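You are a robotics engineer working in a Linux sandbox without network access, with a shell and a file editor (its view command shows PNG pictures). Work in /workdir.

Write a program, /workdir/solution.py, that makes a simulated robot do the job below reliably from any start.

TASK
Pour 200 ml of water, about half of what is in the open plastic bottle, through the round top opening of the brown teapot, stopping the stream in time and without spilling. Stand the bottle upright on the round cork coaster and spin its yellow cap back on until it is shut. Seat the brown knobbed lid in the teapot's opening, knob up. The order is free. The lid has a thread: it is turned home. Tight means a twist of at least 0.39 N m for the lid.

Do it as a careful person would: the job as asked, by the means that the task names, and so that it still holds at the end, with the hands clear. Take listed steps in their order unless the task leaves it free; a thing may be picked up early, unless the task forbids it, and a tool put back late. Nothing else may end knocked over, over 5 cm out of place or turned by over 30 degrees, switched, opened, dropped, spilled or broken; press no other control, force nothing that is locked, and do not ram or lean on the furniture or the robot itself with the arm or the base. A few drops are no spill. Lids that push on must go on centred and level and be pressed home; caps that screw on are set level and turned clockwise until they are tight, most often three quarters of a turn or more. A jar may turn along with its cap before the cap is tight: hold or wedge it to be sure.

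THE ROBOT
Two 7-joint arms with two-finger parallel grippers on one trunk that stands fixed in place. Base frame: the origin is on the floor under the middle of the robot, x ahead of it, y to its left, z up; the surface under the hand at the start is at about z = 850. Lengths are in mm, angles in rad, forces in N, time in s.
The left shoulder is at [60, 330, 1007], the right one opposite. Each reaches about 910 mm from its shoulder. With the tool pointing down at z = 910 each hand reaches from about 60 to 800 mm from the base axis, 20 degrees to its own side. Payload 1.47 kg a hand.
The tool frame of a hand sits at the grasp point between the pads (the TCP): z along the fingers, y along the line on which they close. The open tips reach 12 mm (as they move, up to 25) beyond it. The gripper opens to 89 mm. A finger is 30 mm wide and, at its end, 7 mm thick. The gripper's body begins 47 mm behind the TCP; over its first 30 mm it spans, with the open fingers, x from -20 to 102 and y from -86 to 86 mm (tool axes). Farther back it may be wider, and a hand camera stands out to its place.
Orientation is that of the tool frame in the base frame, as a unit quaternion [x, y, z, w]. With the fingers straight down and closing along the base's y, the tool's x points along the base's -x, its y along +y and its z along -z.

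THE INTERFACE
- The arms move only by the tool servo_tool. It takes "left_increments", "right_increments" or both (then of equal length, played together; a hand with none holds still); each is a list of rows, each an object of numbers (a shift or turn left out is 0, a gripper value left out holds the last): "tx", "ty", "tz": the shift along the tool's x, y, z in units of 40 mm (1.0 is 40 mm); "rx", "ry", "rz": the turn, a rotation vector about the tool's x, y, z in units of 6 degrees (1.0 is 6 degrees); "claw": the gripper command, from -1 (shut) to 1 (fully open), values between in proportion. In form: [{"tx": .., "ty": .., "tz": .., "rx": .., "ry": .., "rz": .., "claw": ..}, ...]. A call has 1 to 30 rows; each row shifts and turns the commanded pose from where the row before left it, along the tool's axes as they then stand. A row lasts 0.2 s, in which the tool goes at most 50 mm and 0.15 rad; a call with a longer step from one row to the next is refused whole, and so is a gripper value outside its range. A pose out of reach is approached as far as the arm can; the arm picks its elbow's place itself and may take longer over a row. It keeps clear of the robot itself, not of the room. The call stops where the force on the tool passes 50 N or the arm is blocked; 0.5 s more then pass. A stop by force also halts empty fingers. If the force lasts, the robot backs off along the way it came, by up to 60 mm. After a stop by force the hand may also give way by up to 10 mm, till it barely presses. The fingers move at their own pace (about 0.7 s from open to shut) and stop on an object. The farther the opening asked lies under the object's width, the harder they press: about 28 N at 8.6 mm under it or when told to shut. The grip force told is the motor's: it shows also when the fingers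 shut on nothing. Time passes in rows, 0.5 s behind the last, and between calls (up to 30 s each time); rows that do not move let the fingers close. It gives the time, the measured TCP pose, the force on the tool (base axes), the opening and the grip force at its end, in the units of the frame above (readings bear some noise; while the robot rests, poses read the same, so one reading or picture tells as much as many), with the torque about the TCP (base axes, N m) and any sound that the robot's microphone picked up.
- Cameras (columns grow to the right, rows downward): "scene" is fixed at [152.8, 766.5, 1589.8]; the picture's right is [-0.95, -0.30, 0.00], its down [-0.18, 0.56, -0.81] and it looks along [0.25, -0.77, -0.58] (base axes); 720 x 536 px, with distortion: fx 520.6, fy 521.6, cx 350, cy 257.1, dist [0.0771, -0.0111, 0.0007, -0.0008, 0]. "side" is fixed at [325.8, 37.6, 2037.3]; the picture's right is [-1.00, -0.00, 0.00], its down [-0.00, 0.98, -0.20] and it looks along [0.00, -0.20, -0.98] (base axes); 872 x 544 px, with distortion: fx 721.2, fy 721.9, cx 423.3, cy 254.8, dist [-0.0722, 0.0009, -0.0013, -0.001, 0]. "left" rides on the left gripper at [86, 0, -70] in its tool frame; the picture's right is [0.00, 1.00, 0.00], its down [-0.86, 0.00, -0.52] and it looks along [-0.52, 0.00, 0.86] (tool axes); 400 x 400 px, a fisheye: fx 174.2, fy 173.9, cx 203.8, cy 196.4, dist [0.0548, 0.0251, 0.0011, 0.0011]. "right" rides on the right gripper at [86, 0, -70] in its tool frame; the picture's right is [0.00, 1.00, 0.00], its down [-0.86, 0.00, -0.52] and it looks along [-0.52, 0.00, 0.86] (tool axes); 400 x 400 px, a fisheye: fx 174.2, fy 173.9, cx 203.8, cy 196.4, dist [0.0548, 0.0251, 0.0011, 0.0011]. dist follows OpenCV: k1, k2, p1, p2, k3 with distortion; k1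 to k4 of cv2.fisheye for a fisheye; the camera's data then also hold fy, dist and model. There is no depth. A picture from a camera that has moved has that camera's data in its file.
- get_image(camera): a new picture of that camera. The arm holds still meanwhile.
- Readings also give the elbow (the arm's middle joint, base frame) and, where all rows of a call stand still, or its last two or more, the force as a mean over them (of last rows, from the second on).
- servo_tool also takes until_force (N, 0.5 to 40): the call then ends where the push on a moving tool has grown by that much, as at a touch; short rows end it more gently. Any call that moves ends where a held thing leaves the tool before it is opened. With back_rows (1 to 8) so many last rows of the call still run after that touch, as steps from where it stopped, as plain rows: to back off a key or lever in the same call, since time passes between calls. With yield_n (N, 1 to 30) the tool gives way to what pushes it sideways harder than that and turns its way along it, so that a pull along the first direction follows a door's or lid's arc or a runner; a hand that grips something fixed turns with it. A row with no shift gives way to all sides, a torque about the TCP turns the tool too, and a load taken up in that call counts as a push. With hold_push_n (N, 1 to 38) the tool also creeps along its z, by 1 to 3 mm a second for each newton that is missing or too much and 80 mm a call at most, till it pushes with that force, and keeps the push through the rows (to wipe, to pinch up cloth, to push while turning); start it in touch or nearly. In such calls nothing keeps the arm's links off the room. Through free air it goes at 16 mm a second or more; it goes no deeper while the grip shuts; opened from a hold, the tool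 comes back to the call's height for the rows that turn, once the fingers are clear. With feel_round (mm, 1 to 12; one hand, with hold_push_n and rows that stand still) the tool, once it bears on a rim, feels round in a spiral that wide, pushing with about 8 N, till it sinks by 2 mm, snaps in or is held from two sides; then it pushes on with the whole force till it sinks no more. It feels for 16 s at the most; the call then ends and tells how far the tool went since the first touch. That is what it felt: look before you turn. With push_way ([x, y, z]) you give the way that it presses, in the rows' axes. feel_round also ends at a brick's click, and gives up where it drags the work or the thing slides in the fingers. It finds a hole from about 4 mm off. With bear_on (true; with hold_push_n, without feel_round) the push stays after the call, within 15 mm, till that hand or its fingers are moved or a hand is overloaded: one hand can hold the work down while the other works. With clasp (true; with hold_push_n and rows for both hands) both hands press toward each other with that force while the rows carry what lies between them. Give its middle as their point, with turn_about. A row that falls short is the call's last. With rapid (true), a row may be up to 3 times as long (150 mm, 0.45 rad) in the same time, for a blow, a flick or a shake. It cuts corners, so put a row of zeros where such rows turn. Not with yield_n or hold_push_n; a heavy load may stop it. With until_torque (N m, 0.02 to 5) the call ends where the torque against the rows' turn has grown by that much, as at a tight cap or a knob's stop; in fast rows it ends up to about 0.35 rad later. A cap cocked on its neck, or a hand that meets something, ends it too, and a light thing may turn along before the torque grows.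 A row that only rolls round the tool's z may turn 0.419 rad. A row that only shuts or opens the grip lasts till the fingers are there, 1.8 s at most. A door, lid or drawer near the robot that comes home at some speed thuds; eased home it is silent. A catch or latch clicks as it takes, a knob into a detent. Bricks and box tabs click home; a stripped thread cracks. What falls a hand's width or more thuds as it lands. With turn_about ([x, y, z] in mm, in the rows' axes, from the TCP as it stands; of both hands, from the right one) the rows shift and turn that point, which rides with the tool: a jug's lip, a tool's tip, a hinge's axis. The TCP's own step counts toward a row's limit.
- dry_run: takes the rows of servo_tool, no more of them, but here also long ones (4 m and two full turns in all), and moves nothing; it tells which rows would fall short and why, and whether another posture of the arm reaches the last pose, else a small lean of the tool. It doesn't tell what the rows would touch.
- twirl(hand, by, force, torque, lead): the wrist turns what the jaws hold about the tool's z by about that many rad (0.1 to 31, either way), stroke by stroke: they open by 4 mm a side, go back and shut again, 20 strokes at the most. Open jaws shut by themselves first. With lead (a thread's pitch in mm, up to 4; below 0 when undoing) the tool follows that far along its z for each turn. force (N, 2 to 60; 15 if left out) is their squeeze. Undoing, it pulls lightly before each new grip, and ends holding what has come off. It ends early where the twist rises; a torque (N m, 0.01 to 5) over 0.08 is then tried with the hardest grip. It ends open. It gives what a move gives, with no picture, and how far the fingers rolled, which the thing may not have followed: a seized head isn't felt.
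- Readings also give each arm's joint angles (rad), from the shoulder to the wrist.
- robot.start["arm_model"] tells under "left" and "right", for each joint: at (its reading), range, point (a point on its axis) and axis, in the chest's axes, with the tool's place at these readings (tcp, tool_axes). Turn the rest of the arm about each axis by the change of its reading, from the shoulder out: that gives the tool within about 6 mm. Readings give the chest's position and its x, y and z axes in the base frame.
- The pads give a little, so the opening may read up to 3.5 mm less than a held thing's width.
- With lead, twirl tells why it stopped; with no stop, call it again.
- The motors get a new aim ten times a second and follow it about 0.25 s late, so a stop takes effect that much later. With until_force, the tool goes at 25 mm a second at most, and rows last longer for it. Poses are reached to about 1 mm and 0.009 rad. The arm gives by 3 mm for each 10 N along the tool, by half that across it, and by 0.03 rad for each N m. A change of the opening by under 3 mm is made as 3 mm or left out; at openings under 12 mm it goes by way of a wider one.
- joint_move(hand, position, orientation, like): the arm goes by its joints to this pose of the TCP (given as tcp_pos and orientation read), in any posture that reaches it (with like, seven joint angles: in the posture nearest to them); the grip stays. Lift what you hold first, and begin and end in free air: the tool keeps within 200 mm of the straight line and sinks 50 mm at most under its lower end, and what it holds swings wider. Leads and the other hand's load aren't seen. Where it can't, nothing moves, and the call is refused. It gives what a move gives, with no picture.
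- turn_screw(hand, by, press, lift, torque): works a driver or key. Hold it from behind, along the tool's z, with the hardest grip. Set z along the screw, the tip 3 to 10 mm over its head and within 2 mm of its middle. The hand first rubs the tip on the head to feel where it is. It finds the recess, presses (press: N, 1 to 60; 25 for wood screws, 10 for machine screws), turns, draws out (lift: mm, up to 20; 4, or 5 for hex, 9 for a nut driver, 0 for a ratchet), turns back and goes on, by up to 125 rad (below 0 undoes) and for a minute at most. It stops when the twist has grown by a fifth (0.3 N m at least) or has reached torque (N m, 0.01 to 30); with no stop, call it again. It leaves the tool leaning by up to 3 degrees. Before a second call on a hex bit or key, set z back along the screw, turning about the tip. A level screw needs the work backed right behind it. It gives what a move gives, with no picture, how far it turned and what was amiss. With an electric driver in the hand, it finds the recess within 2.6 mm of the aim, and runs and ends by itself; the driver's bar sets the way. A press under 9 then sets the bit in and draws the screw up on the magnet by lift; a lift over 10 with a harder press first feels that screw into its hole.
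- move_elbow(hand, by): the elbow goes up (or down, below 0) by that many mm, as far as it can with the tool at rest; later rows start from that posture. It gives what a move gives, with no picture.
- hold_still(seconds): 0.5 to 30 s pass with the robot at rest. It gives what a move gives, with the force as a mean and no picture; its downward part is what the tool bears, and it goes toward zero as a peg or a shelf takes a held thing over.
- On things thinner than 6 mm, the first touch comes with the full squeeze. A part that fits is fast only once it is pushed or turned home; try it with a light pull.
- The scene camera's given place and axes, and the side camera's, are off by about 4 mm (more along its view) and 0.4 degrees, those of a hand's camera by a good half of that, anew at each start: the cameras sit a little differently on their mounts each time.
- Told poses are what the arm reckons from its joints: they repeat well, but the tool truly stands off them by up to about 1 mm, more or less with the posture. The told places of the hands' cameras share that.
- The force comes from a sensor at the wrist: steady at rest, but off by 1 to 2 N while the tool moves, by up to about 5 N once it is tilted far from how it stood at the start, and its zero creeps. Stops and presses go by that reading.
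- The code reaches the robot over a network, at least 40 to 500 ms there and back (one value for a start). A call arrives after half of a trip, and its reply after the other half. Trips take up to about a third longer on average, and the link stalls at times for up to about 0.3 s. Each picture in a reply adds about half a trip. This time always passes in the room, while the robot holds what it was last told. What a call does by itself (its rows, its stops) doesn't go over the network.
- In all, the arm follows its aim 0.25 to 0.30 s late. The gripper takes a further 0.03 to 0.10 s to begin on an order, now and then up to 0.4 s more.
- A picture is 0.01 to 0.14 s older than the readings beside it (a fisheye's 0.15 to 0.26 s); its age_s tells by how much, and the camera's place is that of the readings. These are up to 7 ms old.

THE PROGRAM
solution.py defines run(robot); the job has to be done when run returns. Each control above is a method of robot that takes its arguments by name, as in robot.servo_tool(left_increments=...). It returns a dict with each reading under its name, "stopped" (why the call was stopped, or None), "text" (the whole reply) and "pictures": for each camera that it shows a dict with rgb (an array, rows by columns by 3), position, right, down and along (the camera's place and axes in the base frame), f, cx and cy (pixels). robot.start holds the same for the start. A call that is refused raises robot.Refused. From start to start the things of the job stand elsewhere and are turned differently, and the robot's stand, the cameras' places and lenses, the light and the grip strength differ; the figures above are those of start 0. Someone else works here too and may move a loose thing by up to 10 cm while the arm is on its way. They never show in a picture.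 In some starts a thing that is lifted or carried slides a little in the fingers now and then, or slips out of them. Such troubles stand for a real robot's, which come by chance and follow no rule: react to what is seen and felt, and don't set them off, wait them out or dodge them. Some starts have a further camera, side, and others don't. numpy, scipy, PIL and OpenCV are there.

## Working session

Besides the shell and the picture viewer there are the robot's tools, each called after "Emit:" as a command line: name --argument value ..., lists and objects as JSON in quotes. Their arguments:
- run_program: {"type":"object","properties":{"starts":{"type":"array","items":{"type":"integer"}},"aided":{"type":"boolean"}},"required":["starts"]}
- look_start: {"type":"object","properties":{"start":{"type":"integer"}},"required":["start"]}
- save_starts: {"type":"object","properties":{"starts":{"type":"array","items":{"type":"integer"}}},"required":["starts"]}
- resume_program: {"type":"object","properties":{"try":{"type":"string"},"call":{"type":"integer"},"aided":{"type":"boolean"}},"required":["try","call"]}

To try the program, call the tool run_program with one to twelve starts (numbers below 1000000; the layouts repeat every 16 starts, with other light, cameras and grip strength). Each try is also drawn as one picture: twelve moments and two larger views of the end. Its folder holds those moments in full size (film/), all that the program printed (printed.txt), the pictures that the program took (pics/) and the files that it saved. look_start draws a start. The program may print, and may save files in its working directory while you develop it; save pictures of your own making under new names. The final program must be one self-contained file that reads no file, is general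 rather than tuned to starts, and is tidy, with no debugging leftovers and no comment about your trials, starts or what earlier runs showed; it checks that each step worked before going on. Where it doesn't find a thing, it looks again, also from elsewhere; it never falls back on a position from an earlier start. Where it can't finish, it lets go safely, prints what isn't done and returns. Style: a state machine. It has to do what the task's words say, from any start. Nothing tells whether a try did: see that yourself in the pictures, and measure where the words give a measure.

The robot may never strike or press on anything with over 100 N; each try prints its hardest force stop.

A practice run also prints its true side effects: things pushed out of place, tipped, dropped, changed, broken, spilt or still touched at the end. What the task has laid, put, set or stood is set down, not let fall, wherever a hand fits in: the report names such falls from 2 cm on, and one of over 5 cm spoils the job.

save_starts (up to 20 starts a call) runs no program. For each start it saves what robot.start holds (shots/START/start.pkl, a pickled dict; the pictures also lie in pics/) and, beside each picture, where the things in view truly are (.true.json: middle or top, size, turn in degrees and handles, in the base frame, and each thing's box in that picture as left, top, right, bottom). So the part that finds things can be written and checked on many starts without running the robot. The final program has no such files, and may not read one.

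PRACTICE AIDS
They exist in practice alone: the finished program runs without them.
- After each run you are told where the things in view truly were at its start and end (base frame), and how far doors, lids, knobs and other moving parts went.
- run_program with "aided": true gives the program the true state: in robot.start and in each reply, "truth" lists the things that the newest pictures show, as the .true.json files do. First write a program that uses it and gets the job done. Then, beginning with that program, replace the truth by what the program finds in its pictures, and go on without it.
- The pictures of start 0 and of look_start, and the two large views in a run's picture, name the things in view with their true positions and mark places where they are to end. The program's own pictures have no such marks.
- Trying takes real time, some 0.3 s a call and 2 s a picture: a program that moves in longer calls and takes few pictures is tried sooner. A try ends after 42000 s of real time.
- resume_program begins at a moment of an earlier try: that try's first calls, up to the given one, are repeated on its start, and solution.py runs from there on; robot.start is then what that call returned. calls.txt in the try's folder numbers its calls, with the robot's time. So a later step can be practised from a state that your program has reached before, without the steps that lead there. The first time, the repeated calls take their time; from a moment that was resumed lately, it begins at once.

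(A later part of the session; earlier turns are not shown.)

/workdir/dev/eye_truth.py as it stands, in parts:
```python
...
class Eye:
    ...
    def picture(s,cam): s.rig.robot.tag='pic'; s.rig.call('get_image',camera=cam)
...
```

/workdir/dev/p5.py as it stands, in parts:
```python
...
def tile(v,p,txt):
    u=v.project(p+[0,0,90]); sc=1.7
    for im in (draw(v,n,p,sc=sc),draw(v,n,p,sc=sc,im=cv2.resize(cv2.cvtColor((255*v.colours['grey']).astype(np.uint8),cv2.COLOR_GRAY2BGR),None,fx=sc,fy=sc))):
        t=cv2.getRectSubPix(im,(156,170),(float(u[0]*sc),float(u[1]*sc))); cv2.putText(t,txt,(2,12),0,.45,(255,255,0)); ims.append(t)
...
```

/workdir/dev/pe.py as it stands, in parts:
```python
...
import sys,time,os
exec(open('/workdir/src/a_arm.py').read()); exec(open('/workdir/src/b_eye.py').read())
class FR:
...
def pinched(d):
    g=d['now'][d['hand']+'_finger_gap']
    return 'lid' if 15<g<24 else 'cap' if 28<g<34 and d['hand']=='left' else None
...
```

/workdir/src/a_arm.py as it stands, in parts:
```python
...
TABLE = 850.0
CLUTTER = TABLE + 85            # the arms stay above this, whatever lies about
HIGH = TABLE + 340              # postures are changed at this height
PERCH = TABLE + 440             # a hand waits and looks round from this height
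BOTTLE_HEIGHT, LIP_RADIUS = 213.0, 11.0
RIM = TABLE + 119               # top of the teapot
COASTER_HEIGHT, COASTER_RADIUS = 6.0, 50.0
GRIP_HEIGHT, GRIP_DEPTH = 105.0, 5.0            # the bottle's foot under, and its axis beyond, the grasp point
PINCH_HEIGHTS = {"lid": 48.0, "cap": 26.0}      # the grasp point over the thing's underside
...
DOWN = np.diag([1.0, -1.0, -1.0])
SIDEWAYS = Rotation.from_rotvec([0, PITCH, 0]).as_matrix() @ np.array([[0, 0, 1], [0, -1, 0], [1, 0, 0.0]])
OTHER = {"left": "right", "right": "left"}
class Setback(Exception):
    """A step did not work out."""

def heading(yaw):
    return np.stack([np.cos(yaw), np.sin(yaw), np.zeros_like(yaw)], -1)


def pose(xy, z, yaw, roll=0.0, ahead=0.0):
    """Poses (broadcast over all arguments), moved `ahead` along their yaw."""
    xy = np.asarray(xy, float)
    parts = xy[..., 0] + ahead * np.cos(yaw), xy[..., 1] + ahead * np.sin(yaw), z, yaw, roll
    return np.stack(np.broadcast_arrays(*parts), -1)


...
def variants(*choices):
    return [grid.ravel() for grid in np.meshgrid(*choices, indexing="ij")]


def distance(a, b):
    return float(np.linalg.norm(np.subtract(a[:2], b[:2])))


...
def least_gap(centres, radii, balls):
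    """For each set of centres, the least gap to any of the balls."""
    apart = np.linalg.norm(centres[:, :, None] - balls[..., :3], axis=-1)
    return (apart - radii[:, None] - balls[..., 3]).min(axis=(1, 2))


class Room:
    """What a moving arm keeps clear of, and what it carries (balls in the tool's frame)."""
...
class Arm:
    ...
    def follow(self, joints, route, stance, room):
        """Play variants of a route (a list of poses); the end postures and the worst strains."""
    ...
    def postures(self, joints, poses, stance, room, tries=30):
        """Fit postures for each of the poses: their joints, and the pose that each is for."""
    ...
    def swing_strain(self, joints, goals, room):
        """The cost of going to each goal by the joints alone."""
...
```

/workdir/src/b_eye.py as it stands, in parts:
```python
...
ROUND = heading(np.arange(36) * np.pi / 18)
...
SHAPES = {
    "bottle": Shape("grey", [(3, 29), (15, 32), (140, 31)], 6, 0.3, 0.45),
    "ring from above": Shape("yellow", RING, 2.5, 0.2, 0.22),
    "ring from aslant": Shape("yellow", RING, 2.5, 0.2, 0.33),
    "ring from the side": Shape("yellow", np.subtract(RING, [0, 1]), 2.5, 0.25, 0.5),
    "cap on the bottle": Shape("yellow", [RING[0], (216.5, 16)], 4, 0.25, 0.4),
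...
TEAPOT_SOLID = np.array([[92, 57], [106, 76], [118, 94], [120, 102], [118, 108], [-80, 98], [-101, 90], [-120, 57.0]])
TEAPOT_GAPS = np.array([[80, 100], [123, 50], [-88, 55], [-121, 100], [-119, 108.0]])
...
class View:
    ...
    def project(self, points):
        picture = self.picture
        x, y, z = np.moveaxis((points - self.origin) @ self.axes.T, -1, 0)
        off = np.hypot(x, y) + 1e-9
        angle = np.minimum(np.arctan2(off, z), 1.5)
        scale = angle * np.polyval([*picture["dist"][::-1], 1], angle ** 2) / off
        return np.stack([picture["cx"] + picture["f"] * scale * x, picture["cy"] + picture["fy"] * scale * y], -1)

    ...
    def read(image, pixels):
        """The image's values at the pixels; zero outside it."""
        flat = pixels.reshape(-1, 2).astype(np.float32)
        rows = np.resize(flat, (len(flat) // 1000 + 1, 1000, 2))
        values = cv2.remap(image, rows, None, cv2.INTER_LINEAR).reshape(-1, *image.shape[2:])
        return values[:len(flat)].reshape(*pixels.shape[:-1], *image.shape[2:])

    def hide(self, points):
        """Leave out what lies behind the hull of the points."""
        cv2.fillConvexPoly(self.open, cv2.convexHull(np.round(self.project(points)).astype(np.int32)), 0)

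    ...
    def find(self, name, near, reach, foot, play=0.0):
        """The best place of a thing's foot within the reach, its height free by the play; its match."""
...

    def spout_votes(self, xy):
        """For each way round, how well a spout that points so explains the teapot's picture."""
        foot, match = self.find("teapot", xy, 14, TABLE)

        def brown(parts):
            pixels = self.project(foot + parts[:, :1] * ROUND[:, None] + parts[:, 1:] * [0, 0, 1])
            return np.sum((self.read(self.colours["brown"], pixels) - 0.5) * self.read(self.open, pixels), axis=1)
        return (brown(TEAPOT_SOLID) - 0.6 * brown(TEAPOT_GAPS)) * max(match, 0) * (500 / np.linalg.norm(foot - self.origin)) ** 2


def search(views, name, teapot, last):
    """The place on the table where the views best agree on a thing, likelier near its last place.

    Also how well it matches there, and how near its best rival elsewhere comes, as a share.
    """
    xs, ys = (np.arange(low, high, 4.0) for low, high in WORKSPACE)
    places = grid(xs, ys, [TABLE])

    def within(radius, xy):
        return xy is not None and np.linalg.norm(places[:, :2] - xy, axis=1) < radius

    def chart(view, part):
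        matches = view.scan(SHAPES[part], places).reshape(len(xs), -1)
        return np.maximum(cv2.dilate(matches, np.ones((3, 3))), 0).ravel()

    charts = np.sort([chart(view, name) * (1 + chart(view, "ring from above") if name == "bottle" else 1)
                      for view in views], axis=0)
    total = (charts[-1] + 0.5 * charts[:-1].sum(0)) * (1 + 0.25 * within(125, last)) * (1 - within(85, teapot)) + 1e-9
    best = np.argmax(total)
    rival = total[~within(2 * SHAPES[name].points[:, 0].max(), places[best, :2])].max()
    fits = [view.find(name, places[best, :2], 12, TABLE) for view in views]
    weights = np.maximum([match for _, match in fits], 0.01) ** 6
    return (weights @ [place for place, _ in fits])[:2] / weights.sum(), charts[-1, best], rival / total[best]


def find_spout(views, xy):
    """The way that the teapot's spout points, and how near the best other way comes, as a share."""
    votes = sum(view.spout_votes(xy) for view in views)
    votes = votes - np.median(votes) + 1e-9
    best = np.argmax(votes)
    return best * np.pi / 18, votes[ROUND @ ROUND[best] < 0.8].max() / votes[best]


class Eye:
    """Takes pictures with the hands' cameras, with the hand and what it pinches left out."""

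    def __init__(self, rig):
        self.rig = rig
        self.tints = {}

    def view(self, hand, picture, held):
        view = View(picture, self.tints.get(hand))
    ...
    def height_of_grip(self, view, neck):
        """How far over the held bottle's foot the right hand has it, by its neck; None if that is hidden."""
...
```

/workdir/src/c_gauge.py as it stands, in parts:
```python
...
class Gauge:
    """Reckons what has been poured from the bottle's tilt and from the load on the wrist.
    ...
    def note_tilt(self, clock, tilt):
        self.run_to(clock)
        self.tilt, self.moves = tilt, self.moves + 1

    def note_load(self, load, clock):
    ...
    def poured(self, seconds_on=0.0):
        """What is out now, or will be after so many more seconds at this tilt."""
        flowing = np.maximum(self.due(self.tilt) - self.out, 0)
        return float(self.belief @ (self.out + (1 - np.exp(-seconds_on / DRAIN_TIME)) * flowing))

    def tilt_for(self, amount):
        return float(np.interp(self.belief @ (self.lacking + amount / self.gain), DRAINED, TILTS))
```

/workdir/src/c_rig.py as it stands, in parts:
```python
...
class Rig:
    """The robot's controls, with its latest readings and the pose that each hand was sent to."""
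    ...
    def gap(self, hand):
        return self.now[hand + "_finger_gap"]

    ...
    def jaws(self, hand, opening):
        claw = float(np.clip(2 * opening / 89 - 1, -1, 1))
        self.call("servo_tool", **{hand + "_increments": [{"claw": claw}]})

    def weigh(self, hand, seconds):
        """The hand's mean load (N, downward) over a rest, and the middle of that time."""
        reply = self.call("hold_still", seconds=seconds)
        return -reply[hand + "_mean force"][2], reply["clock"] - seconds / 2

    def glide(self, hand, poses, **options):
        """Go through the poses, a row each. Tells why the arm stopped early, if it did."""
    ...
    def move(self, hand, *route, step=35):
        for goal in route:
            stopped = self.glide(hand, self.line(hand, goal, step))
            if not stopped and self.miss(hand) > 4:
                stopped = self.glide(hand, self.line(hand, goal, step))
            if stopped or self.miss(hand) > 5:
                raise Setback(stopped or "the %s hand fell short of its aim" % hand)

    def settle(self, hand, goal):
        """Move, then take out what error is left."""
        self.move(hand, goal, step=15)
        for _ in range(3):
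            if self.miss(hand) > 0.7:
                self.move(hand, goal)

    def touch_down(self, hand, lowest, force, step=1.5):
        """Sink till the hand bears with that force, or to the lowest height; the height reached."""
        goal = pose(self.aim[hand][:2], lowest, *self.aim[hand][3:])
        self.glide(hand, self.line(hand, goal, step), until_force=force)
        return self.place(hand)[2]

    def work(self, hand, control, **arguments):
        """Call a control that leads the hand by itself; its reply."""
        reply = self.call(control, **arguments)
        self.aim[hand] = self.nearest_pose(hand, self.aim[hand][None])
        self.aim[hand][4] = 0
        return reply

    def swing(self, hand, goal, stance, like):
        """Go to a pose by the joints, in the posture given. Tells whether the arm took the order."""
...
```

```bash
cd /workdir && python3 - <<'E'
s=open('src/b_eye.py').read()
old=s[s.index('    def spout_votes'):s.index('def search(')]
new='''    def spout_votes(self, xy):
        """For each way round, how well a spout that points so explains the teapot's picture."""
        foot, _ = self.find("teapot", xy, 14, TABLE)

        def brown(parts):
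            pixels = self.project(foot + parts[:, :1] * ROUND[:, None] + parts[:, 1:] * [0, 0, 1])
            return np.sum((self.read(self.colours["brown"], pixels) - 0.5) * self.read(self.open, pixels), axis=1)
        return brown(TEAPOT_SOLID) - 0.6 * brown(TEAPOT_GAPS)

    def hide_neck(self, xy):
        """Leave out the yellow ring of the bottle that stands there."""
        self.hide(np.vstack([[*xy, TABLE + height] + 26 * ROUND for height in (190, 218)]))


'''
s=s.replace(old,new)
s=s.replace(s[s.index('def find_spout'):s.index('class Eye')],'')
open('src/b_eye.py','w').write(s)
E
cat > src/d_plan.py <<'E'
# -------------------------------------------------------------------------------- planning

STAND_OFF = 75.0                # the open fingers are clear of the bottle this far back
CARRY = RIM + GRIP_HEIGHT + 35  # the held bottle clears the teapot
LOOK_TILT, DRY_TILT, LAST_TILT = 55.0, 64.0, 98.0       # degrees
YAWS = np.radians(np.arange(-180, 180, 15.0))
PARKS = {"left": ((330, 545), np.pi / 2), "right": ((330, -545), -np.pi / 2)}

BOTTLE_BALLS = np.array([[30, 34], [65, 34], [100, 34], [135, 32], [170, 22], [200, 18.0]])     # height, radius
SPOUT_BALLS = ((-90, 65, 38), (85, 60, 24), (105, 85, 18), (120, 105, 16))      # outward, height, radius
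PINCHED_BALLS = {"lid": [[0, 0, 22, 43.0]], "cap": [[0, 0, 20, 17.0]]}


class Planner:
    """Knows where the things are, and finds ways for the arms among them."""

    def __init__(self, robot):
        self.rig = Rig(robot)
        self.at = {}
        self.spout = 0.0
        self.held = dict.fromkeys(OTHER)
        self.grip_height = GRIP_HEIGHT
        self.done = dict.fromkeys(("pour", "stand", "lid", "cap"), False)

    def bottle_foot(self):
        on_coaster = "coaster" in self.at and distance(self.at["bottle"], self.at["coaster"]) < COASTER_RADIUS
        return TABLE + COASTER_HEIGHT * on_coaster

    def teapot_balls(self):
        xy = self.at["teapot"]
        balls = [[*xy, TABLE + 55, 72]] + [[*(xy + 28 * way[:2]), RIM - 19, 22] for way in ROUND[::6]]
        balls += [[*(xy + out * heading(self.spout)[:2]), TABLE + up, radius] for out, up, radius in SPOUT_BALLS]
        return balls + [[*xy, RIM + 10, 20]] * self.done["lid"]

    def room(self, hand, floor=CLUTTER - 15, ignoring=None, bottle_in_hand=False):
        """The surroundings of one arm as they stand now."""
        things = [[0, 0, 0, 1.0]]
        load = PINCHED_BALLS.get(self.held[hand])
        if "teapot" in self.at and ignoring != "teapot":
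            things.extend(self.teapot_balls())
        if bottle_in_hand or hand == "right" and self.held[hand] == "bottle":
            centres = [[GRIP_DEPTH, 0, height - self.grip_height] for height in BOTTLE_BALLS[:, 0]] @ SIDEWAYS
            load = np.column_stack([centres, BOTTLE_BALLS[:, 1]])
        elif "bottle" in self.at and ignoring != "bottle":
            things.extend([*self.at["bottle"], TABLE + height + 3, radius] for height, radius in BOTTLE_BALLS)
        return Room(np.array(things), self.rig.balls(OTHER[hand]), floor, load)

    def choose(self, hand, route, room, liking=0.0, sequel=None):
        """Of a route's variants, the easiest one to follow from where the hand is, and its number."""
        route = np.stack(np.broadcast_arrays(*route))
        joints = np.tile(self.rig.joints(hand), (route.shape[1], 1))
        ends, cost = self.rig.arms[hand].follow(joints, [self.rig.aim[hand], *route], self.rig.stance[hand], room)
        cost += liking + 0.04 * np.abs(route[:2, :, 3] - self.rig.aim[hand][3]).max(0)
        best = np.argsort(cost)[:24]
        best = best[np.isfinite(cost[best])]
        if not len(best):
            raise NoWay(hand)
        if sequel:
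            best = best[np.argsort(cost[best] + np.minimum(sequel(ends[best], route[-1, best]), 50))]
        return route[:, best[0]], best[0]

    def swing_to(self, hand, stance, route, room, liking=0.0, sequel=None):
        """Of a route's variants choose the easiest, and bring the empty hand to its first pose."""
        self.rise(hand)
        arm, joints = self.rig.arms[hand], self.rig.joints(hand)
        route = np.stack(np.broadcast_arrays(*route))
        starts, which = arm.postures(joints, route[0], stance, room)
        if not len(starts):
            raise NoWay(hand)
        ends, cost = arm.follow(starts, route[:, which], stance, room)
        cost += arm.swing_strain(joints, starts, self.room(hand)) + np.broadcast_to(liking, route.shape[1])[which]
        best = np.argsort(cost)
        best = best[np.isfinite(cost[best])]
        if sequel and len(best):
            best = best[np.sort(np.concatenate([np.flatnonzero(which[best] == k)[:3] for k in set(which)]))][:48]
            best = best[np.argsort(cost[best] + np.minimum(sequel(ends[best], route[-1, which[best]]), 50))]
        for k in best[:8]:
            if self.rig.swing(hand, route[0, which[k]], stance, starts[k]):
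                return route[:, which[k]]
        raise NoWay(hand)

    def rise(self, hand):
        """Up and clear of the things, shifting toward or from the shoulder where the arm needs that."""
        aim = self.rig.aim[hand]
        if aim[2] > HIGH - 65:
            return
        outward = aim[:2] - self.rig.arms[hand].point[1, :2]
        height, shift, turn = variants([HIGH, HIGH - 60], [0, -60, -130, -200, 60, 130], [0, -0.5, 0.5])
        xy = aim[:2] + shift[:, None] * outward / np.linalg.norm(outward)
        route = [pose(aim[:2], max(aim[2], CLUTTER + 25), aim[3]), pose(xy, height, aim[3] + turn)]
        try:
            route, _ = self.choose(hand, route, self.room(hand, floor=TABLE - 30),
                                   (HIGH - height) / 100 + np.abs(shift) / 300 + np.abs(turn) / 3)
        except NoWay:
            route = [pose(aim[:2], HIGH - 60, aim[3])]
        self.rig.move(hand, *route)

    def perch(self, hand, xy, yaw):
        """Bring a hand high over a place, pointing down; an empty one has its camera on the yaw's side."""
        aim = self.rig.aim[hand]
        if aim[2] == PERCH and distance(aim, xy) < 80:
            return
        self.rise(hand)
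        turns = self.rig.aim[hand][3] + YAWS if self.held[hand] else yaw + np.radians([-30, 0, 30])
        dx, dy, yaws = variants([-70, 0, 70], [-25, 25], turns)
        route = [pose(xy + np.column_stack([dx, dy]), PERCH, yaws)]
        if self.held[hand]:
            self.rig.move(hand, *self.choose(hand, route, self.room(hand))[0])
        else:
            self.swing_to(hand, DOWN, route, self.room(hand))

    def park(self, hand):
        """Out to the hand's own side, its camera looking in over the work."""
        self.perch(hand, *PARKS[hand])

    def pour_pose(self, way, degrees):
        """The hand's pose that keeps the tilted bottle's lip just over the teapot's opening.

        The way is the hand's yaw, the side that it rolls to, and a lift that clears the spout.
        """
        yaw, side, lift = way
        tilt, toward = np.radians(degrees), (side * heading(yaw - np.pi / 2).T[:2]).T
        length = BOTTLE_HEIGHT - self.grip_height
        lip_out = length * np.sin(tilt) + LIP_RADIUS * np.cos(tilt)
        lip_up = length * np.cos(tilt) - LIP_RADIUS * np.sin(tilt)
        clear = np.interp(degrees, [55, 64, 72, 85, 100], [100, 68, 48, 30, 24])
        clear = clear + lift * np.interp(degrees, [64, 85, 92], [1, 0.5, 0])
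        return pose(self.at["teapot"] - (lip_out + 12) * toward, RIM + clear - lip_up, yaw, side * tilt, -GRIP_DEPTH)

    def pour_route(self, way):
        """Carry the bottle near the teapot, lean it to look past it, pour, and stand it up again."""
        leaning = self.pour_pose(way, LOOK_TILT)
        xy, yaw, roll = leaning[..., :2], leaning[..., 3], leaning[..., 4]
        tilts = [self.pour_pose(way, degrees) for degrees in (DRY_TILT, 72, 85, LAST_TILT - 3)]
        return [pose(xy, CARRY, yaw, 0, -80), pose(xy, CARRY, yaw, roll, -80), pose(xy, CARRY - 30, yaw, roll),
                *tilts, tilts[0], pose(xy, CARRY, yaw, roll), pose(xy, CARRY, yaw)]

    def stand_route(self, xy, foot, yaw):
        """Carry the bottle to a place, lower it and draw back."""
        home = foot + self.grip_height
        return [pose(xy, CARRY, yaw, 0, -GRIP_DEPTH), pose(xy, home, yaw, 0, -GRIP_DEPTH),
                pose(xy, home, yaw, 0, -STAND_OFF), pose(xy, CARRY, yaw, 0, -STAND_OFF)]

    def cost_of_standing(self, joints, poses):
        k, turn = variants(np.arange(len(joints)), np.radians(np.arange(-150, 151, 30)))
        route = self.stand_route(self.at.get("coaster", self.at["bottle"]), TABLE, poses[k, 3] + turn)
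        room = self.room("right", bottle_in_hand=True)
        _, cost = self.rig.arms["right"].follow(joints[k], [poses[k], *route[:2]], SIDEWAYS, room)
        return (cost + 0.04 * np.abs(turn)).reshape(len(joints), -1).min(1)

    def cost_of_pouring(self, joints, poses):
        k, turn, side, lift = variants(np.arange(len(joints)), np.radians(np.arange(-140, 141, 20)), [-1, 1], [0, 36])
        route = self.pour_route((poses[k, 3] + turn, side, lift))
        room = self.room("right", floor=TABLE + 42, bottle_in_hand=True)
        ends, cost = self.rig.arms["right"].follow(joints[k], [poses[k], *route], SIDEWAYS, room)
        cost = (cost + 0.04 * np.abs(turn) + lift / 40).reshape(len(joints), -1)
        best = np.arange(len(joints)) * cost.shape[1] + cost.argmin(1)
        return cost.min(1) + np.minimum(self.cost_of_standing(ends[best], route[-1][best]), 20)

    def cost_of_crowding(self, joints, _):
        """How near the steadying arm comes to the space that the left arm needs for the cap."""
        top = np.array([*self.at["bottle"], TABLE + 470])
        shoulder = self.rig.arms["left"].point[1] + [0, 0, 200]
        needed = np.array([[*(top + share * (shoulder - top)), 120] for share in (0, 0.3, 0.6, 1)])
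        centres, radii = self.rig.arms["right"].balls(joints)
        return 2 * np.maximum(0, 1 - least_gap(centres[:, :13], radii[:13], needed) / 100) ** 2


E
cat > src/e_hands.py <<'E'
# -------------------------------------------------------------------------------- handling

DOSE = 200.0                    # ml
SQUEEZE = {"bottle": 52.5, "lid": 0, "cap": 0}          # openings asked for; the bottle's wall is thin
WIDTHS = {"bottle": (53.5, 66), "lid": (14, 25), "cap": (26, 36)}


class Handler(Planner):
    """The small acts that the steps of the job are made of."""

    def __init__(self, robot):
        super().__init__(robot)
        self.eye = Eye(self.rig)
        self.taken_from = {}
        self.poured = 0.0

    def look(self, hand):
        return self.eye.look(hand, self.held[hand])

    def neck(self, ring):
        """The shape that the bottle's neck is known by."""
        return "cap on the bottle" if self.done["cap"] else ring

    def confirm(self, view, name, leeway, shape=None, foot=TABLE, play=0.0):
        """Make sure that a thing is within the leeway of its known place; where the view has it."""
        place, match = view.find(shape or name, self.at[name], leeway + 10, foot, play)
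        if match < SHAPES[shape or name].enough or distance(place, self.at[name]) > leeway:
            raise Setback("the %s is not where it was" % name)
        return place[:2]

    def centre_on(self, hand, name, looks, shape=None, foot=TABLE):
        """Find a thing's middle from two opposite sides, so that the camera's own error cancels."""
        views, places = [], []
        for look in looks:
            self.rig.move(hand, look)
            views.append(self.look(hand))
            places.append(self.confirm(views[-1], name, 25, shape, foot))
        if distance(*places) > 18:
            raise Setback("the %s is not where it was" % name)
        self.at[name] = np.mean(places, axis=0)
        return views

    def grip(self, hand, name):
        self.rig.jaws(hand, SQUEEZE[name])
        self.held[hand], self.taken_from[hand] = name, self.rig.aim[hand]
        self.check_grip(hand)

    def has_grip(self, hand):
        narrowest, widest = WIDTHS[self.held[hand]]
        return narrowest < self.rig.gap(hand) < widest

    def check_grip(self, hand):
        if not self.has_grip(hand):
            raise Setback("the %s is not in the fingers as it should be" % self.held[hand])

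    def check_bottle(self):
        """Make sure that the bottle is still held and note how far it has slid; the view of it."""
        self.check_grip("right")
        view = self.look("right")
        self.grip_height = self.eye.height_of_grip(view, self.neck("ring from the side")) or self.grip_height
        return view

    def let_go(self, hand):
        """Open the fingers and draw them off: back from the bottle, up from what was pinched."""
        aim = self.rig.aim[hand]
        sideways = self.rig.stance[hand] is SIDEWAYS
        self.rig.jaws(hand, 89 if sideways else 60)
        self.held[hand] = None
        if sideways:
            self.grip_height = GRIP_HEIGHT
            self.rig.move(hand, pose(aim[:2], aim[2], aim[3], 0, GRIP_DEPTH - STAND_OFF), step=15)
        else:
            self.rig.move(hand, pose(aim[:2], aim[2] + 35, aim[3]), step=10)

    def grasp_bottle(self, lifting, sequel):
        """Close the right hand round the standing bottle, from the side."""
        rig, xy, foot = self.rig, self.at["bottle"], self.bottle_foot()
        height = foot + GRIP_HEIGHT
        rig.jaws("right", 89)
        yaw, far = variants(YAWS, [35] if lifting else [35, 110])
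        route = [pose(xy, HIGH - 20, yaw, 0, -STAND_OFF - far), pose(xy, height + 100, yaw, 0, -STAND_OFF - 20),
                 pose(xy, height, yaw, 0, -STAND_OFF), pose(xy, height, yaw, 0, -GRIP_DEPTH)]
        route += [pose(xy, CARRY, yaw, 0, -GRIP_DEPTH)] * lifting
        route = self.swing_to("right", SIDEWAYS, route, self.room("right", ignoring="bottle"), far / 400, sequel)
        yaw = route[0, 3]
        for waypoint in route[1:3]:
            self.at["bottle"] = self.confirm(self.look("right"), "bottle", 22, self.neck("ring from aslant"), foot)
            rig.move("right", waypoint + [*(self.at["bottle"] - xy), 0, 0, 0], step=20)
        stand_off, across = rig.aim["right"], heading(yaw + np.pi / 2)[:2]
        try:
            for back in (40, GRIP_DEPTH, GRIP_DEPTH):
                seen = self.confirm(self.look("right"), "bottle", 18, self.neck("ring from the side"), foot, 3)
                self.at["bottle"] = self.at["bottle"] + across * (across @ (seen - self.at["bottle"]))
                rig.move("right", pose(self.at["bottle"], height, yaw, 0, -back), step=15)
        except Setback:
            rig.move("right", stand_off, step=15)
            raise
        self.grip("right", "bottle")

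    def carry_bottle(self, xy, foot):
        """Bring the held bottle upright over a place."""
        yaws = self.rig.aim["right"][3] + np.radians(np.arange(-170, 171, 10))
        route, _ = self.choose("right", self.stand_route(xy, foot, yaws), self.room("right"))
        self.rig.move("right", route[0], step=25)
        self.check_bottle()

    def lower_bottle(self, foot):
        """Set the bottle down straight under where it is held, by touch, and let go of it."""
        aim = self.rig.aim["right"]
        if aim[2] > foot + self.grip_height + 25:
            self.rig.move("right", pose(aim[:2], foot + self.grip_height + 25, aim[3]), step=20)
        self.check_bottle()
        lowest = foot + self.grip_height - 12
        if self.rig.touch_down("right", lowest, 4) < lowest + 1:
            raise Setback("the bottle finds nothing to stand on")
        self.at["bottle"] = aim[:2] + GRIP_DEPTH * heading(aim[3])[:2]
        self.let_go("right")

    def pinch(self, hand, name):
        """Pick a small round thing off the table, from above."""
        rig, xy, height = self.rig, self.at[name], TABLE + PINCH_HEIGHTS[name]
        rig.jaws(hand, 60)
        yaw, half_turn, look = variants(YAWS[::2], [-np.pi, np.pi], [TABLE + 120, TABLE + 250])
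        last = yaw + half_turn
        route = [pose(xy, HIGH, yaw), pose(xy, look, yaw), pose(xy, look, last), pose(xy, height, last), pose(xy, HIGH, last)]
        route = self.swing_to(hand, DOWN, route, self.room(hand, floor=TABLE - 30), (look - TABLE) / 150)
        self.centre_on(hand, name, route[1:3])
        xy, yaw = self.at[name], route[-1, 3]
        rig.move(hand, pose(xy, height + 30, yaw))
        self.confirm(self.look(hand), name, 11)
        if rig.touch_down(hand, height + 1, 8, step=4) > height + 4:
            raise Setback("something is in the way of the fingers")
        rig.settle(hand, pose(xy, height, yaw))
        self.confirm(self.look(hand), name, 11)
        self.grip(hand, name)
        rig.move(hand, pose(xy, height + 15, yaw), step=8)
        self.check_grip(hand)

    def hold_over(self, hand, target, top, aside, shape=None, foot=TABLE):
        """Carry the pinched thing to just over the top of its target, lined up on the target's middle."""
        rig, xy, resting = self.rig, self.at[target], top + PINCH_HEIGHTS[self.held[hand]]
        self.rise(hand)
        turn, half_turn, above = variants(np.radians(np.arange(-300, 301, 20)), [-np.pi, np.pi], [40, 0])
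        yaw = rig.aim[hand][3] + turn
        last = yaw + half_turn
        route = [pose(xy, resting + 50 + above, yaw, 0, -aside), pose(xy, resting + 50, yaw, 0, -aside),
                 pose(xy, resting + 50, last, 0, -aside), pose(xy, resting + 20, last), pose(xy, resting - 10, last)]
        route, _ = self.choose(hand, route, self.room(hand, ignoring=target), (40 - above) / 100)
        rig.move(hand, route[0])
        self.check_grip(hand)
        self.centre_on(hand, target, route[1:3], shape, foot)
        rig.move(hand, pose(self.at[target], resting + 25, route[-1, 3]))
        self.confirm(self.look(hand), target, 12, shape, foot)
        rig.settle(hand, pose(self.at[target], resting + 10, route[-1, 3]))
        self.check_grip(hand)
        return resting

    def put_back(self, hand):
        """Set what the hand holds down where it was taken."""
        rig, aim, home = self.rig, self.rig.aim[hand], self.taken_from[hand]
        if self.held[hand] == "bottle":
            if distance(aim, home) > 15:
                rig.move(hand, pose(aim[:2], CARRY, aim[3]), step=15)
                self.carry_bottle(self.at["bottle"], home[2] - GRIP_HEIGHT)
            self.lower_bottle(home[2] - GRIP_HEIGHT)
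        else:
            self.rise(hand)
            turn, height = variants(YAWS, [HIGH, HIGH - 60])
            route = [pose(home[:2], z, rig.aim[hand][3] + turn) for z in (height, home[2] + 15)]
            rig.move(hand, *self.choose(hand, route, self.room(hand, floor=TABLE - 30))[0])
            rig.touch_down(hand, home[2] - 8, 3)
            self.let_go(hand)

    def tip(self, way, gauge, *tilts):
        stopped = self.rig.glide("right", [self.pour_pose(way, degrees) for degrees in tilts])
        tilt = np.degrees(np.arccos((self.rig.turn("right") @ SIDEWAYS[2])[2]))
        gauge.note_tilt(self.rig.now["clock"] - 0.15 - 0.2 * len(tilts), tilt)
        if stopped:
            raise Setback(stopped)

    def weigh_at_rest(self, way, gauge):
        """Several weighings with a nudge between them, which evens out the sensor's shifts."""
        for nudge in (1, 0) * 4:
            self.tip(way, gauge, DRY_TILT - nudge)
            gauge.note_load(*self.rig.weigh("right", 0.5))

    def stream(self, way, gauge, amount):
        """Tilt step by step, weighing in between, till the amount is out; then cut the stream."""
        tilt = max(DRY_TILT + 8, gauge.tilt_for(gauge.poured()) if gauge.poured() > 20 else 0)
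        try:
            self.tip(way, gauge, *np.linspace(DRY_TILT, tilt, 8)[1:])
            began = stepped = gauge.clock
            while gauge.poured(1.3) < amount:
                if gauge.clock - began > 150:
                    raise Setback("the water does not come")
                step = min(gauge.tilt_for(amount + 9) - gauge.tilt, 3, LAST_TILT - tilt)
                if step > 0.3 and gauge.clock - stepped > 5:
                    self.confirm(self.check_bottle(), "teapot", 22, "side of the teapot")
                    tilt = gauge.tilt + step
                    self.tip(way, gauge, tilt)
                    stepped = gauge.clock
                gauge.note_load(*self.rig.weigh("right", 0.5))
        finally:
            self.tip(way, gauge, *np.linspace(tilt, DRY_TILT, 7)[1:])

    def dose(self, way):
        """Pour what is still missing, and weigh the bottle before and after."""
        gauge, before = Gauge(self.rig.now["clock"], DRY_TILT), self.poured
        try:
            self.weigh_at_rest(way, gauge)
            for _ in range(3):
                if before + gauge.poured() < DOSE - 7:
                    self.stream(way, gauge, DOSE - before)
                    self.weigh_at_rest(way, gauge)
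        finally:
            self.poured = before + gauge.poured()

    def check_lid(self, home):
        """Feel with the parted fingertips for the lid's dome, which stands higher unless the lid is seated."""
        self.rig.jaws("right", 30)
        dome = self.rig.touch_down("right", home - 9, 3)
        self.rig.move("right", pose(self.rig.aim["right"][:2], dome + 3, self.rig.aim["right"][3]))
        if not home - 8 < dome < home + 2.5:
            self.rig.jaws("right", SQUEEZE["lid"])
            raise Setback("the lid does not sit in the opening")


E
cat > src/f_job.py <<'E'
# ------------------------------------------------------------------------------------- job

TWIST = 0.5                     # N m, safely over the 0.39 that counts as tight
THREAD_PITCH = 3.0
LID_SINK, CAP_SINK = 10.0, 6.4  # how far each drops past the rim when it is centred
ATTEMPTS = 4

# For each goal: the state that begins it, the things that it needs, and its wording.
GOALS = {"pour": ("study_teapot", {"bottle", "teapot"}, "200 ml poured into the teapot"),
         "stand": ("take_bottle", {"bottle", "coaster"}, "the bottle stood on the coaster"),
         "lid": ("take_lid", {"lid", "teapot"}, "the lid seated in the teapot"),
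         "cap": ("take_cap", {"cap", "bottle"}, "the cap screwed onto the bottle")}
THINGS = "teapot", "bottle", "lid", "coaster", "cap"
LOOKOUTS = (("left", *PARKS["left"]), ("right", (400, -120), np.pi), ("right", *PARKS["right"]),
            ("left", (380, 180), np.pi), ("left", (420, -40), 0.0))


class Job(Handler):
    """The state machine. Each state does one step, checks it and names the next state."""

    def __init__(self, robot):
        super().__init__(robot)
        self.missing = set(THINGS)
        self.setbacks = dict.fromkeys(GOALS, 0)
        self.goal = "pour"

    def run(self):
        state = "survey"
        while state != "finish":
            try:
                state = getattr(self, state)()
            except Setback as setback:
                print("%s: %s" % (state, setback))
                self.setbacks[self.goal] += 1
                state = "recover" if self.setbacks[self.goal] < ATTEMPTS + 3 else "finish"
        print("poured about %.0f ml" % self.poured)
        for goal, (_, _, wording) in GOALS.items():
            if not self.done[goal]:
                print("NOT DONE:", wording)

    def next_goal(self):
        for goal, (state, things, _) in GOALS.items():
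            if not self.done[goal] and self.setbacks[goal] < ATTEMPTS and not things & self.missing:
                self.goal = goal
                return state
        return "finish"

    def pick_out(self, views, rivalry):
        """Note the places of the missing things that stand out from their rivals in the views."""
        for name in (name for name in THINGS if name in self.missing):
            if name == "cap" and "bottle" not in self.missing:
                for view in views:
                    view.hide_neck(self.at["bottle"])
            teapot = None if "teapot" in self.missing else self.at["teapot"]
            xy, match, rival = search(views, name, teapot, self.at.get(name))
            if match > SHAPES[name].enough and rival < rivalry:
                self.at[name] = xy
                self.missing.remove(name)

    def survey(self):
        """Look from more and more places till the missing things are found; from more after setbacks."""
        views = [self.look(hand) for hand in OTHER]
        for count, (hand, xy, yaw) in enumerate(LOOKOUTS, 1):
            try:
                self.perch(hand, xy, yaw)
            except NoWay:
                continue
            views.append(self.look(hand))
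            if count >= self.setbacks[self.goal]:
                self.pick_out(views, 0.72)
            if not self.missing:
                break
        self.pick_out(views, 1.0)
        for name in sorted(self.missing):
            print("survey: the %s is not to be found" % name)
        return self.next_goal()

    def study_teapot(self):
        """Look into the teapot from two sides, for its middle and the way that its spout points."""
        xy = self.at["teapot"]
        self.park("left")
        self.rig.jaws("right", 89)
        yaw, half_turn, height = variants(YAWS[::2], [-np.pi, np.pi], [HIGH, HIGH - 60])
        route = [pose(xy, height, yaw, 0, -50), pose(xy, RIM + 110, yaw, 0, -50), pose(xy, RIM + 110, yaw + half_turn, 0, -50)]
        route = self.swing_to("right", DOWN, route, self.room("right"), (HIGH - height) / 200)
        views = self.centre_on("right", "teapot", route[1:])
        self.spout = np.argmax(sum(view.spout_votes(self.at["teapot"]) for view in views)) * 2 * np.pi / len(ROUND)
        return "take_bottle"

    def take_bottle(self):
        self.park("left")
        self.grasp_bottle(True, self.cost_of_pouring if self.goal == "pour" else self.cost_of_standing)
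        aim = self.rig.aim["right"]
        self.rig.move("right", pose(aim[:2], aim[2] + 12, aim[3]), step=5)
        self.check_grip("right")
        self.rig.move("right", pose(aim[:2], CARRY, aim[3]), step=20)
        self.check_bottle()
        return "pour" if self.goal == "pour" else "stand_bottle"

    def pour(self):
        rig = self.rig
        turn, side, lift = variants(np.radians(np.arange(-170, 171, 10)), [-1, 1], [0, 36])
        ways = np.array([rig.aim["right"][3] + turn, side, lift])
        route, k = self.choose("right", self.pour_route(ways), self.room("right", floor=TABLE + 42), lift / 40,
                               self.cost_of_standing)
        way = ways[:, k]
        try:
            rig.move("right", *route[:2], step=22)
            self.confirm(self.check_bottle(), "teapot", 20)
            rig.move("right", *self.pour_route(way)[2:4], step=15)
            self.confirm(self.check_bottle(), "teapot", 20, "side of the teapot")
            self.dose(way)
            self.done["pour"] = True
        finally:
            aim = rig.aim["right"]
            rig.move("right", pose(aim[:2], CARRY, aim[3], np.clip(aim[4], *np.radians([-LOOK_TILT, LOOK_TILT]))),
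                     pose(aim[:2], CARRY, aim[3]), step=22)
        self.goal = "stand"
        return "recover" if "coaster" in self.missing else "stand_bottle"

    def stand_bottle(self):
        self.confirm(self.look("left"), "coaster", 18)
        self.carry_bottle(self.at["coaster"], TABLE + COASTER_HEIGHT)
        self.confirm(self.look("left"), "coaster", 18, "coaster under the bottle")
        self.lower_bottle(TABLE + COASTER_HEIGHT)
        self.check_standing()
        return self.next_goal()

    def check_standing(self):
        """From just behind the bottle, see that it stands upright, with the coaster evenly round it."""
        self.done["stand"] = False
        view = self.look("right")
        self.confirm(view, "bottle", 18, self.neck("ring from the side"), TABLE + COASTER_HEIGHT, 3)
        if distance(self.confirm(view, "coaster", 20, "coaster under the bottle"), self.at["bottle"]) > 18:
            raise Setback("the bottle is not in the middle of the coaster")
        self.done["stand"] = True
        self.rise("right")

    def take_lid(self):
        self.park("left")
        self.pinch("right", "lid")
        return "seat_lid"

    def seat_lid(self):
        """Lower the lid into the opening and turn it till it is tight or plainly turns free."""
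        home = self.hold_over("right", "teapot", RIM, 55) - LID_SINK
        self.rig.touch_down("right", home - 6, 4)
        self.check_lid(home)
        self.rig.work("right", "twirl", hand="right", by=3 * np.pi, force=12, torque=TWIST)
        self.check_lid(home)
        self.done["lid"] = True
        self.let_go("right")
        self.rise("right")
        return self.next_goal()

    def take_cap(self):
        self.park("right")
        self.pinch("left", "cap")
        return "steady_bottle"

    def steady_bottle(self):
        """The cap waits high beside the bottle, or farther off, while the right hand takes hold."""
        try:
            self.perch("left", self.at["bottle"] + [30, 170], None)
            self.grasp_bottle(False, self.cost_of_crowding)
        except NoWay:
            self.park("left")
            self.grasp_bottle(False, self.cost_of_crowding)
        return "set_cap"

    def set_cap(self):
        """Feel the cap onto the neck; the fingers open only once it has dropped over the lip."""
        rig, foot = self.rig, self.bottle_foot()
        resting = self.hold_over("left", "bottle", foot + BOTTLE_HEIGHT, 15, "ring from above", foot)
        touch = rig.touch_down("left", resting - 14, 4)
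        held_in = rig.work("left", "servo_tool", left_increments=[{}] * 3, hold_push_n=9, feel_round=5)["stopped"]
        self.check_grip("left")
        aim = rig.aim["left"]
        if not (aim[2] < touch - 3.5 or held_in and aim[2] < resting - 5):
            raise Setback("the cap does not find the neck")
        rig.jaws("left", 40)
        rig.settle("left", pose(aim[:2], resting - CAP_SINK + 1, aim[3]))
        return "turn_cap"

    def turn_cap(self):
        """Turn till the twist says tight. A cap that binds early is cocked, and is undone again."""
        turned = 0.0
        for _ in range(2):
            reply = self.rig.work("left", "twirl", hand="left", by=15, force=20, torque=TWIST, lead=THREAD_PITCH)
            turned += reply["fingers rolled"]
            if reply["stopped"]:
                break
        if turned < 3 or "rose to the torque" not in (reply["stopped"] or ""):
            self.rig.work("left", "twirl", hand="left", by=-10, force=20, torque=2 * TWIST, lead=-THREAD_PITCH)
            raise Setback("the cap does not turn home: %s" % reply["stopped"])
        self.done["cap"] = True
        self.let_go("left")
        self.park("left")
        self.let_go("right")
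        if self.done["stand"]:
            self.goal = "stand"
            self.check_standing()
        self.rise("right")
        return self.next_goal()

    def recover(self):
        """Set down what the hands hold and draw them clear; the goal's things are looked for anew."""
        for hand in OTHER:
            if self.held[hand] and not self.has_grip(hand):
                self.let_go(hand)
        self.park("left")
        if self.held["right"]:
            self.put_back("right")
        self.rise("right")
        if self.held["left"]:
            self.park("right")
            self.put_back("left")
            self.rise("left")
        if not self.done[self.goal]:
            self.missing |= GOALS[self.goal][1]
        return "survey"


def run(robot):
    Job(robot).run()
E
rm src/d_job.py
python3 - <<'E'
s=open('/workdir/src/a_arm.py').read()
s=s.replace('''def heading(yaw):''','''class NoWay(Setback):
    """No variant of a route is clear."""

    def __init__(self, hand):
        super().__init__("the %s arm has no clear way there" % hand)


def heading(yaw):''',1)
open('/workdir/src/a_arm.py','w').write(s)
s=open('/workdir/src/c_rig.py').read()
s=s.replace("def work(self, hand, control, **arguments):","def work(self, hand, control, /, **arguments):")
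open('/workdir/src/c_rig.py','w').write(s)
E
python3 --version; cat src/*.py > /tmp/s.py && python3 -m pyflakes /tmp/s.py 2>&1 | head; wc /tmp/s.py
```

```text
Python 3.13.15
python3.13: No module named pyflakes
 1229  7083 61835 /tmp/s.py
```

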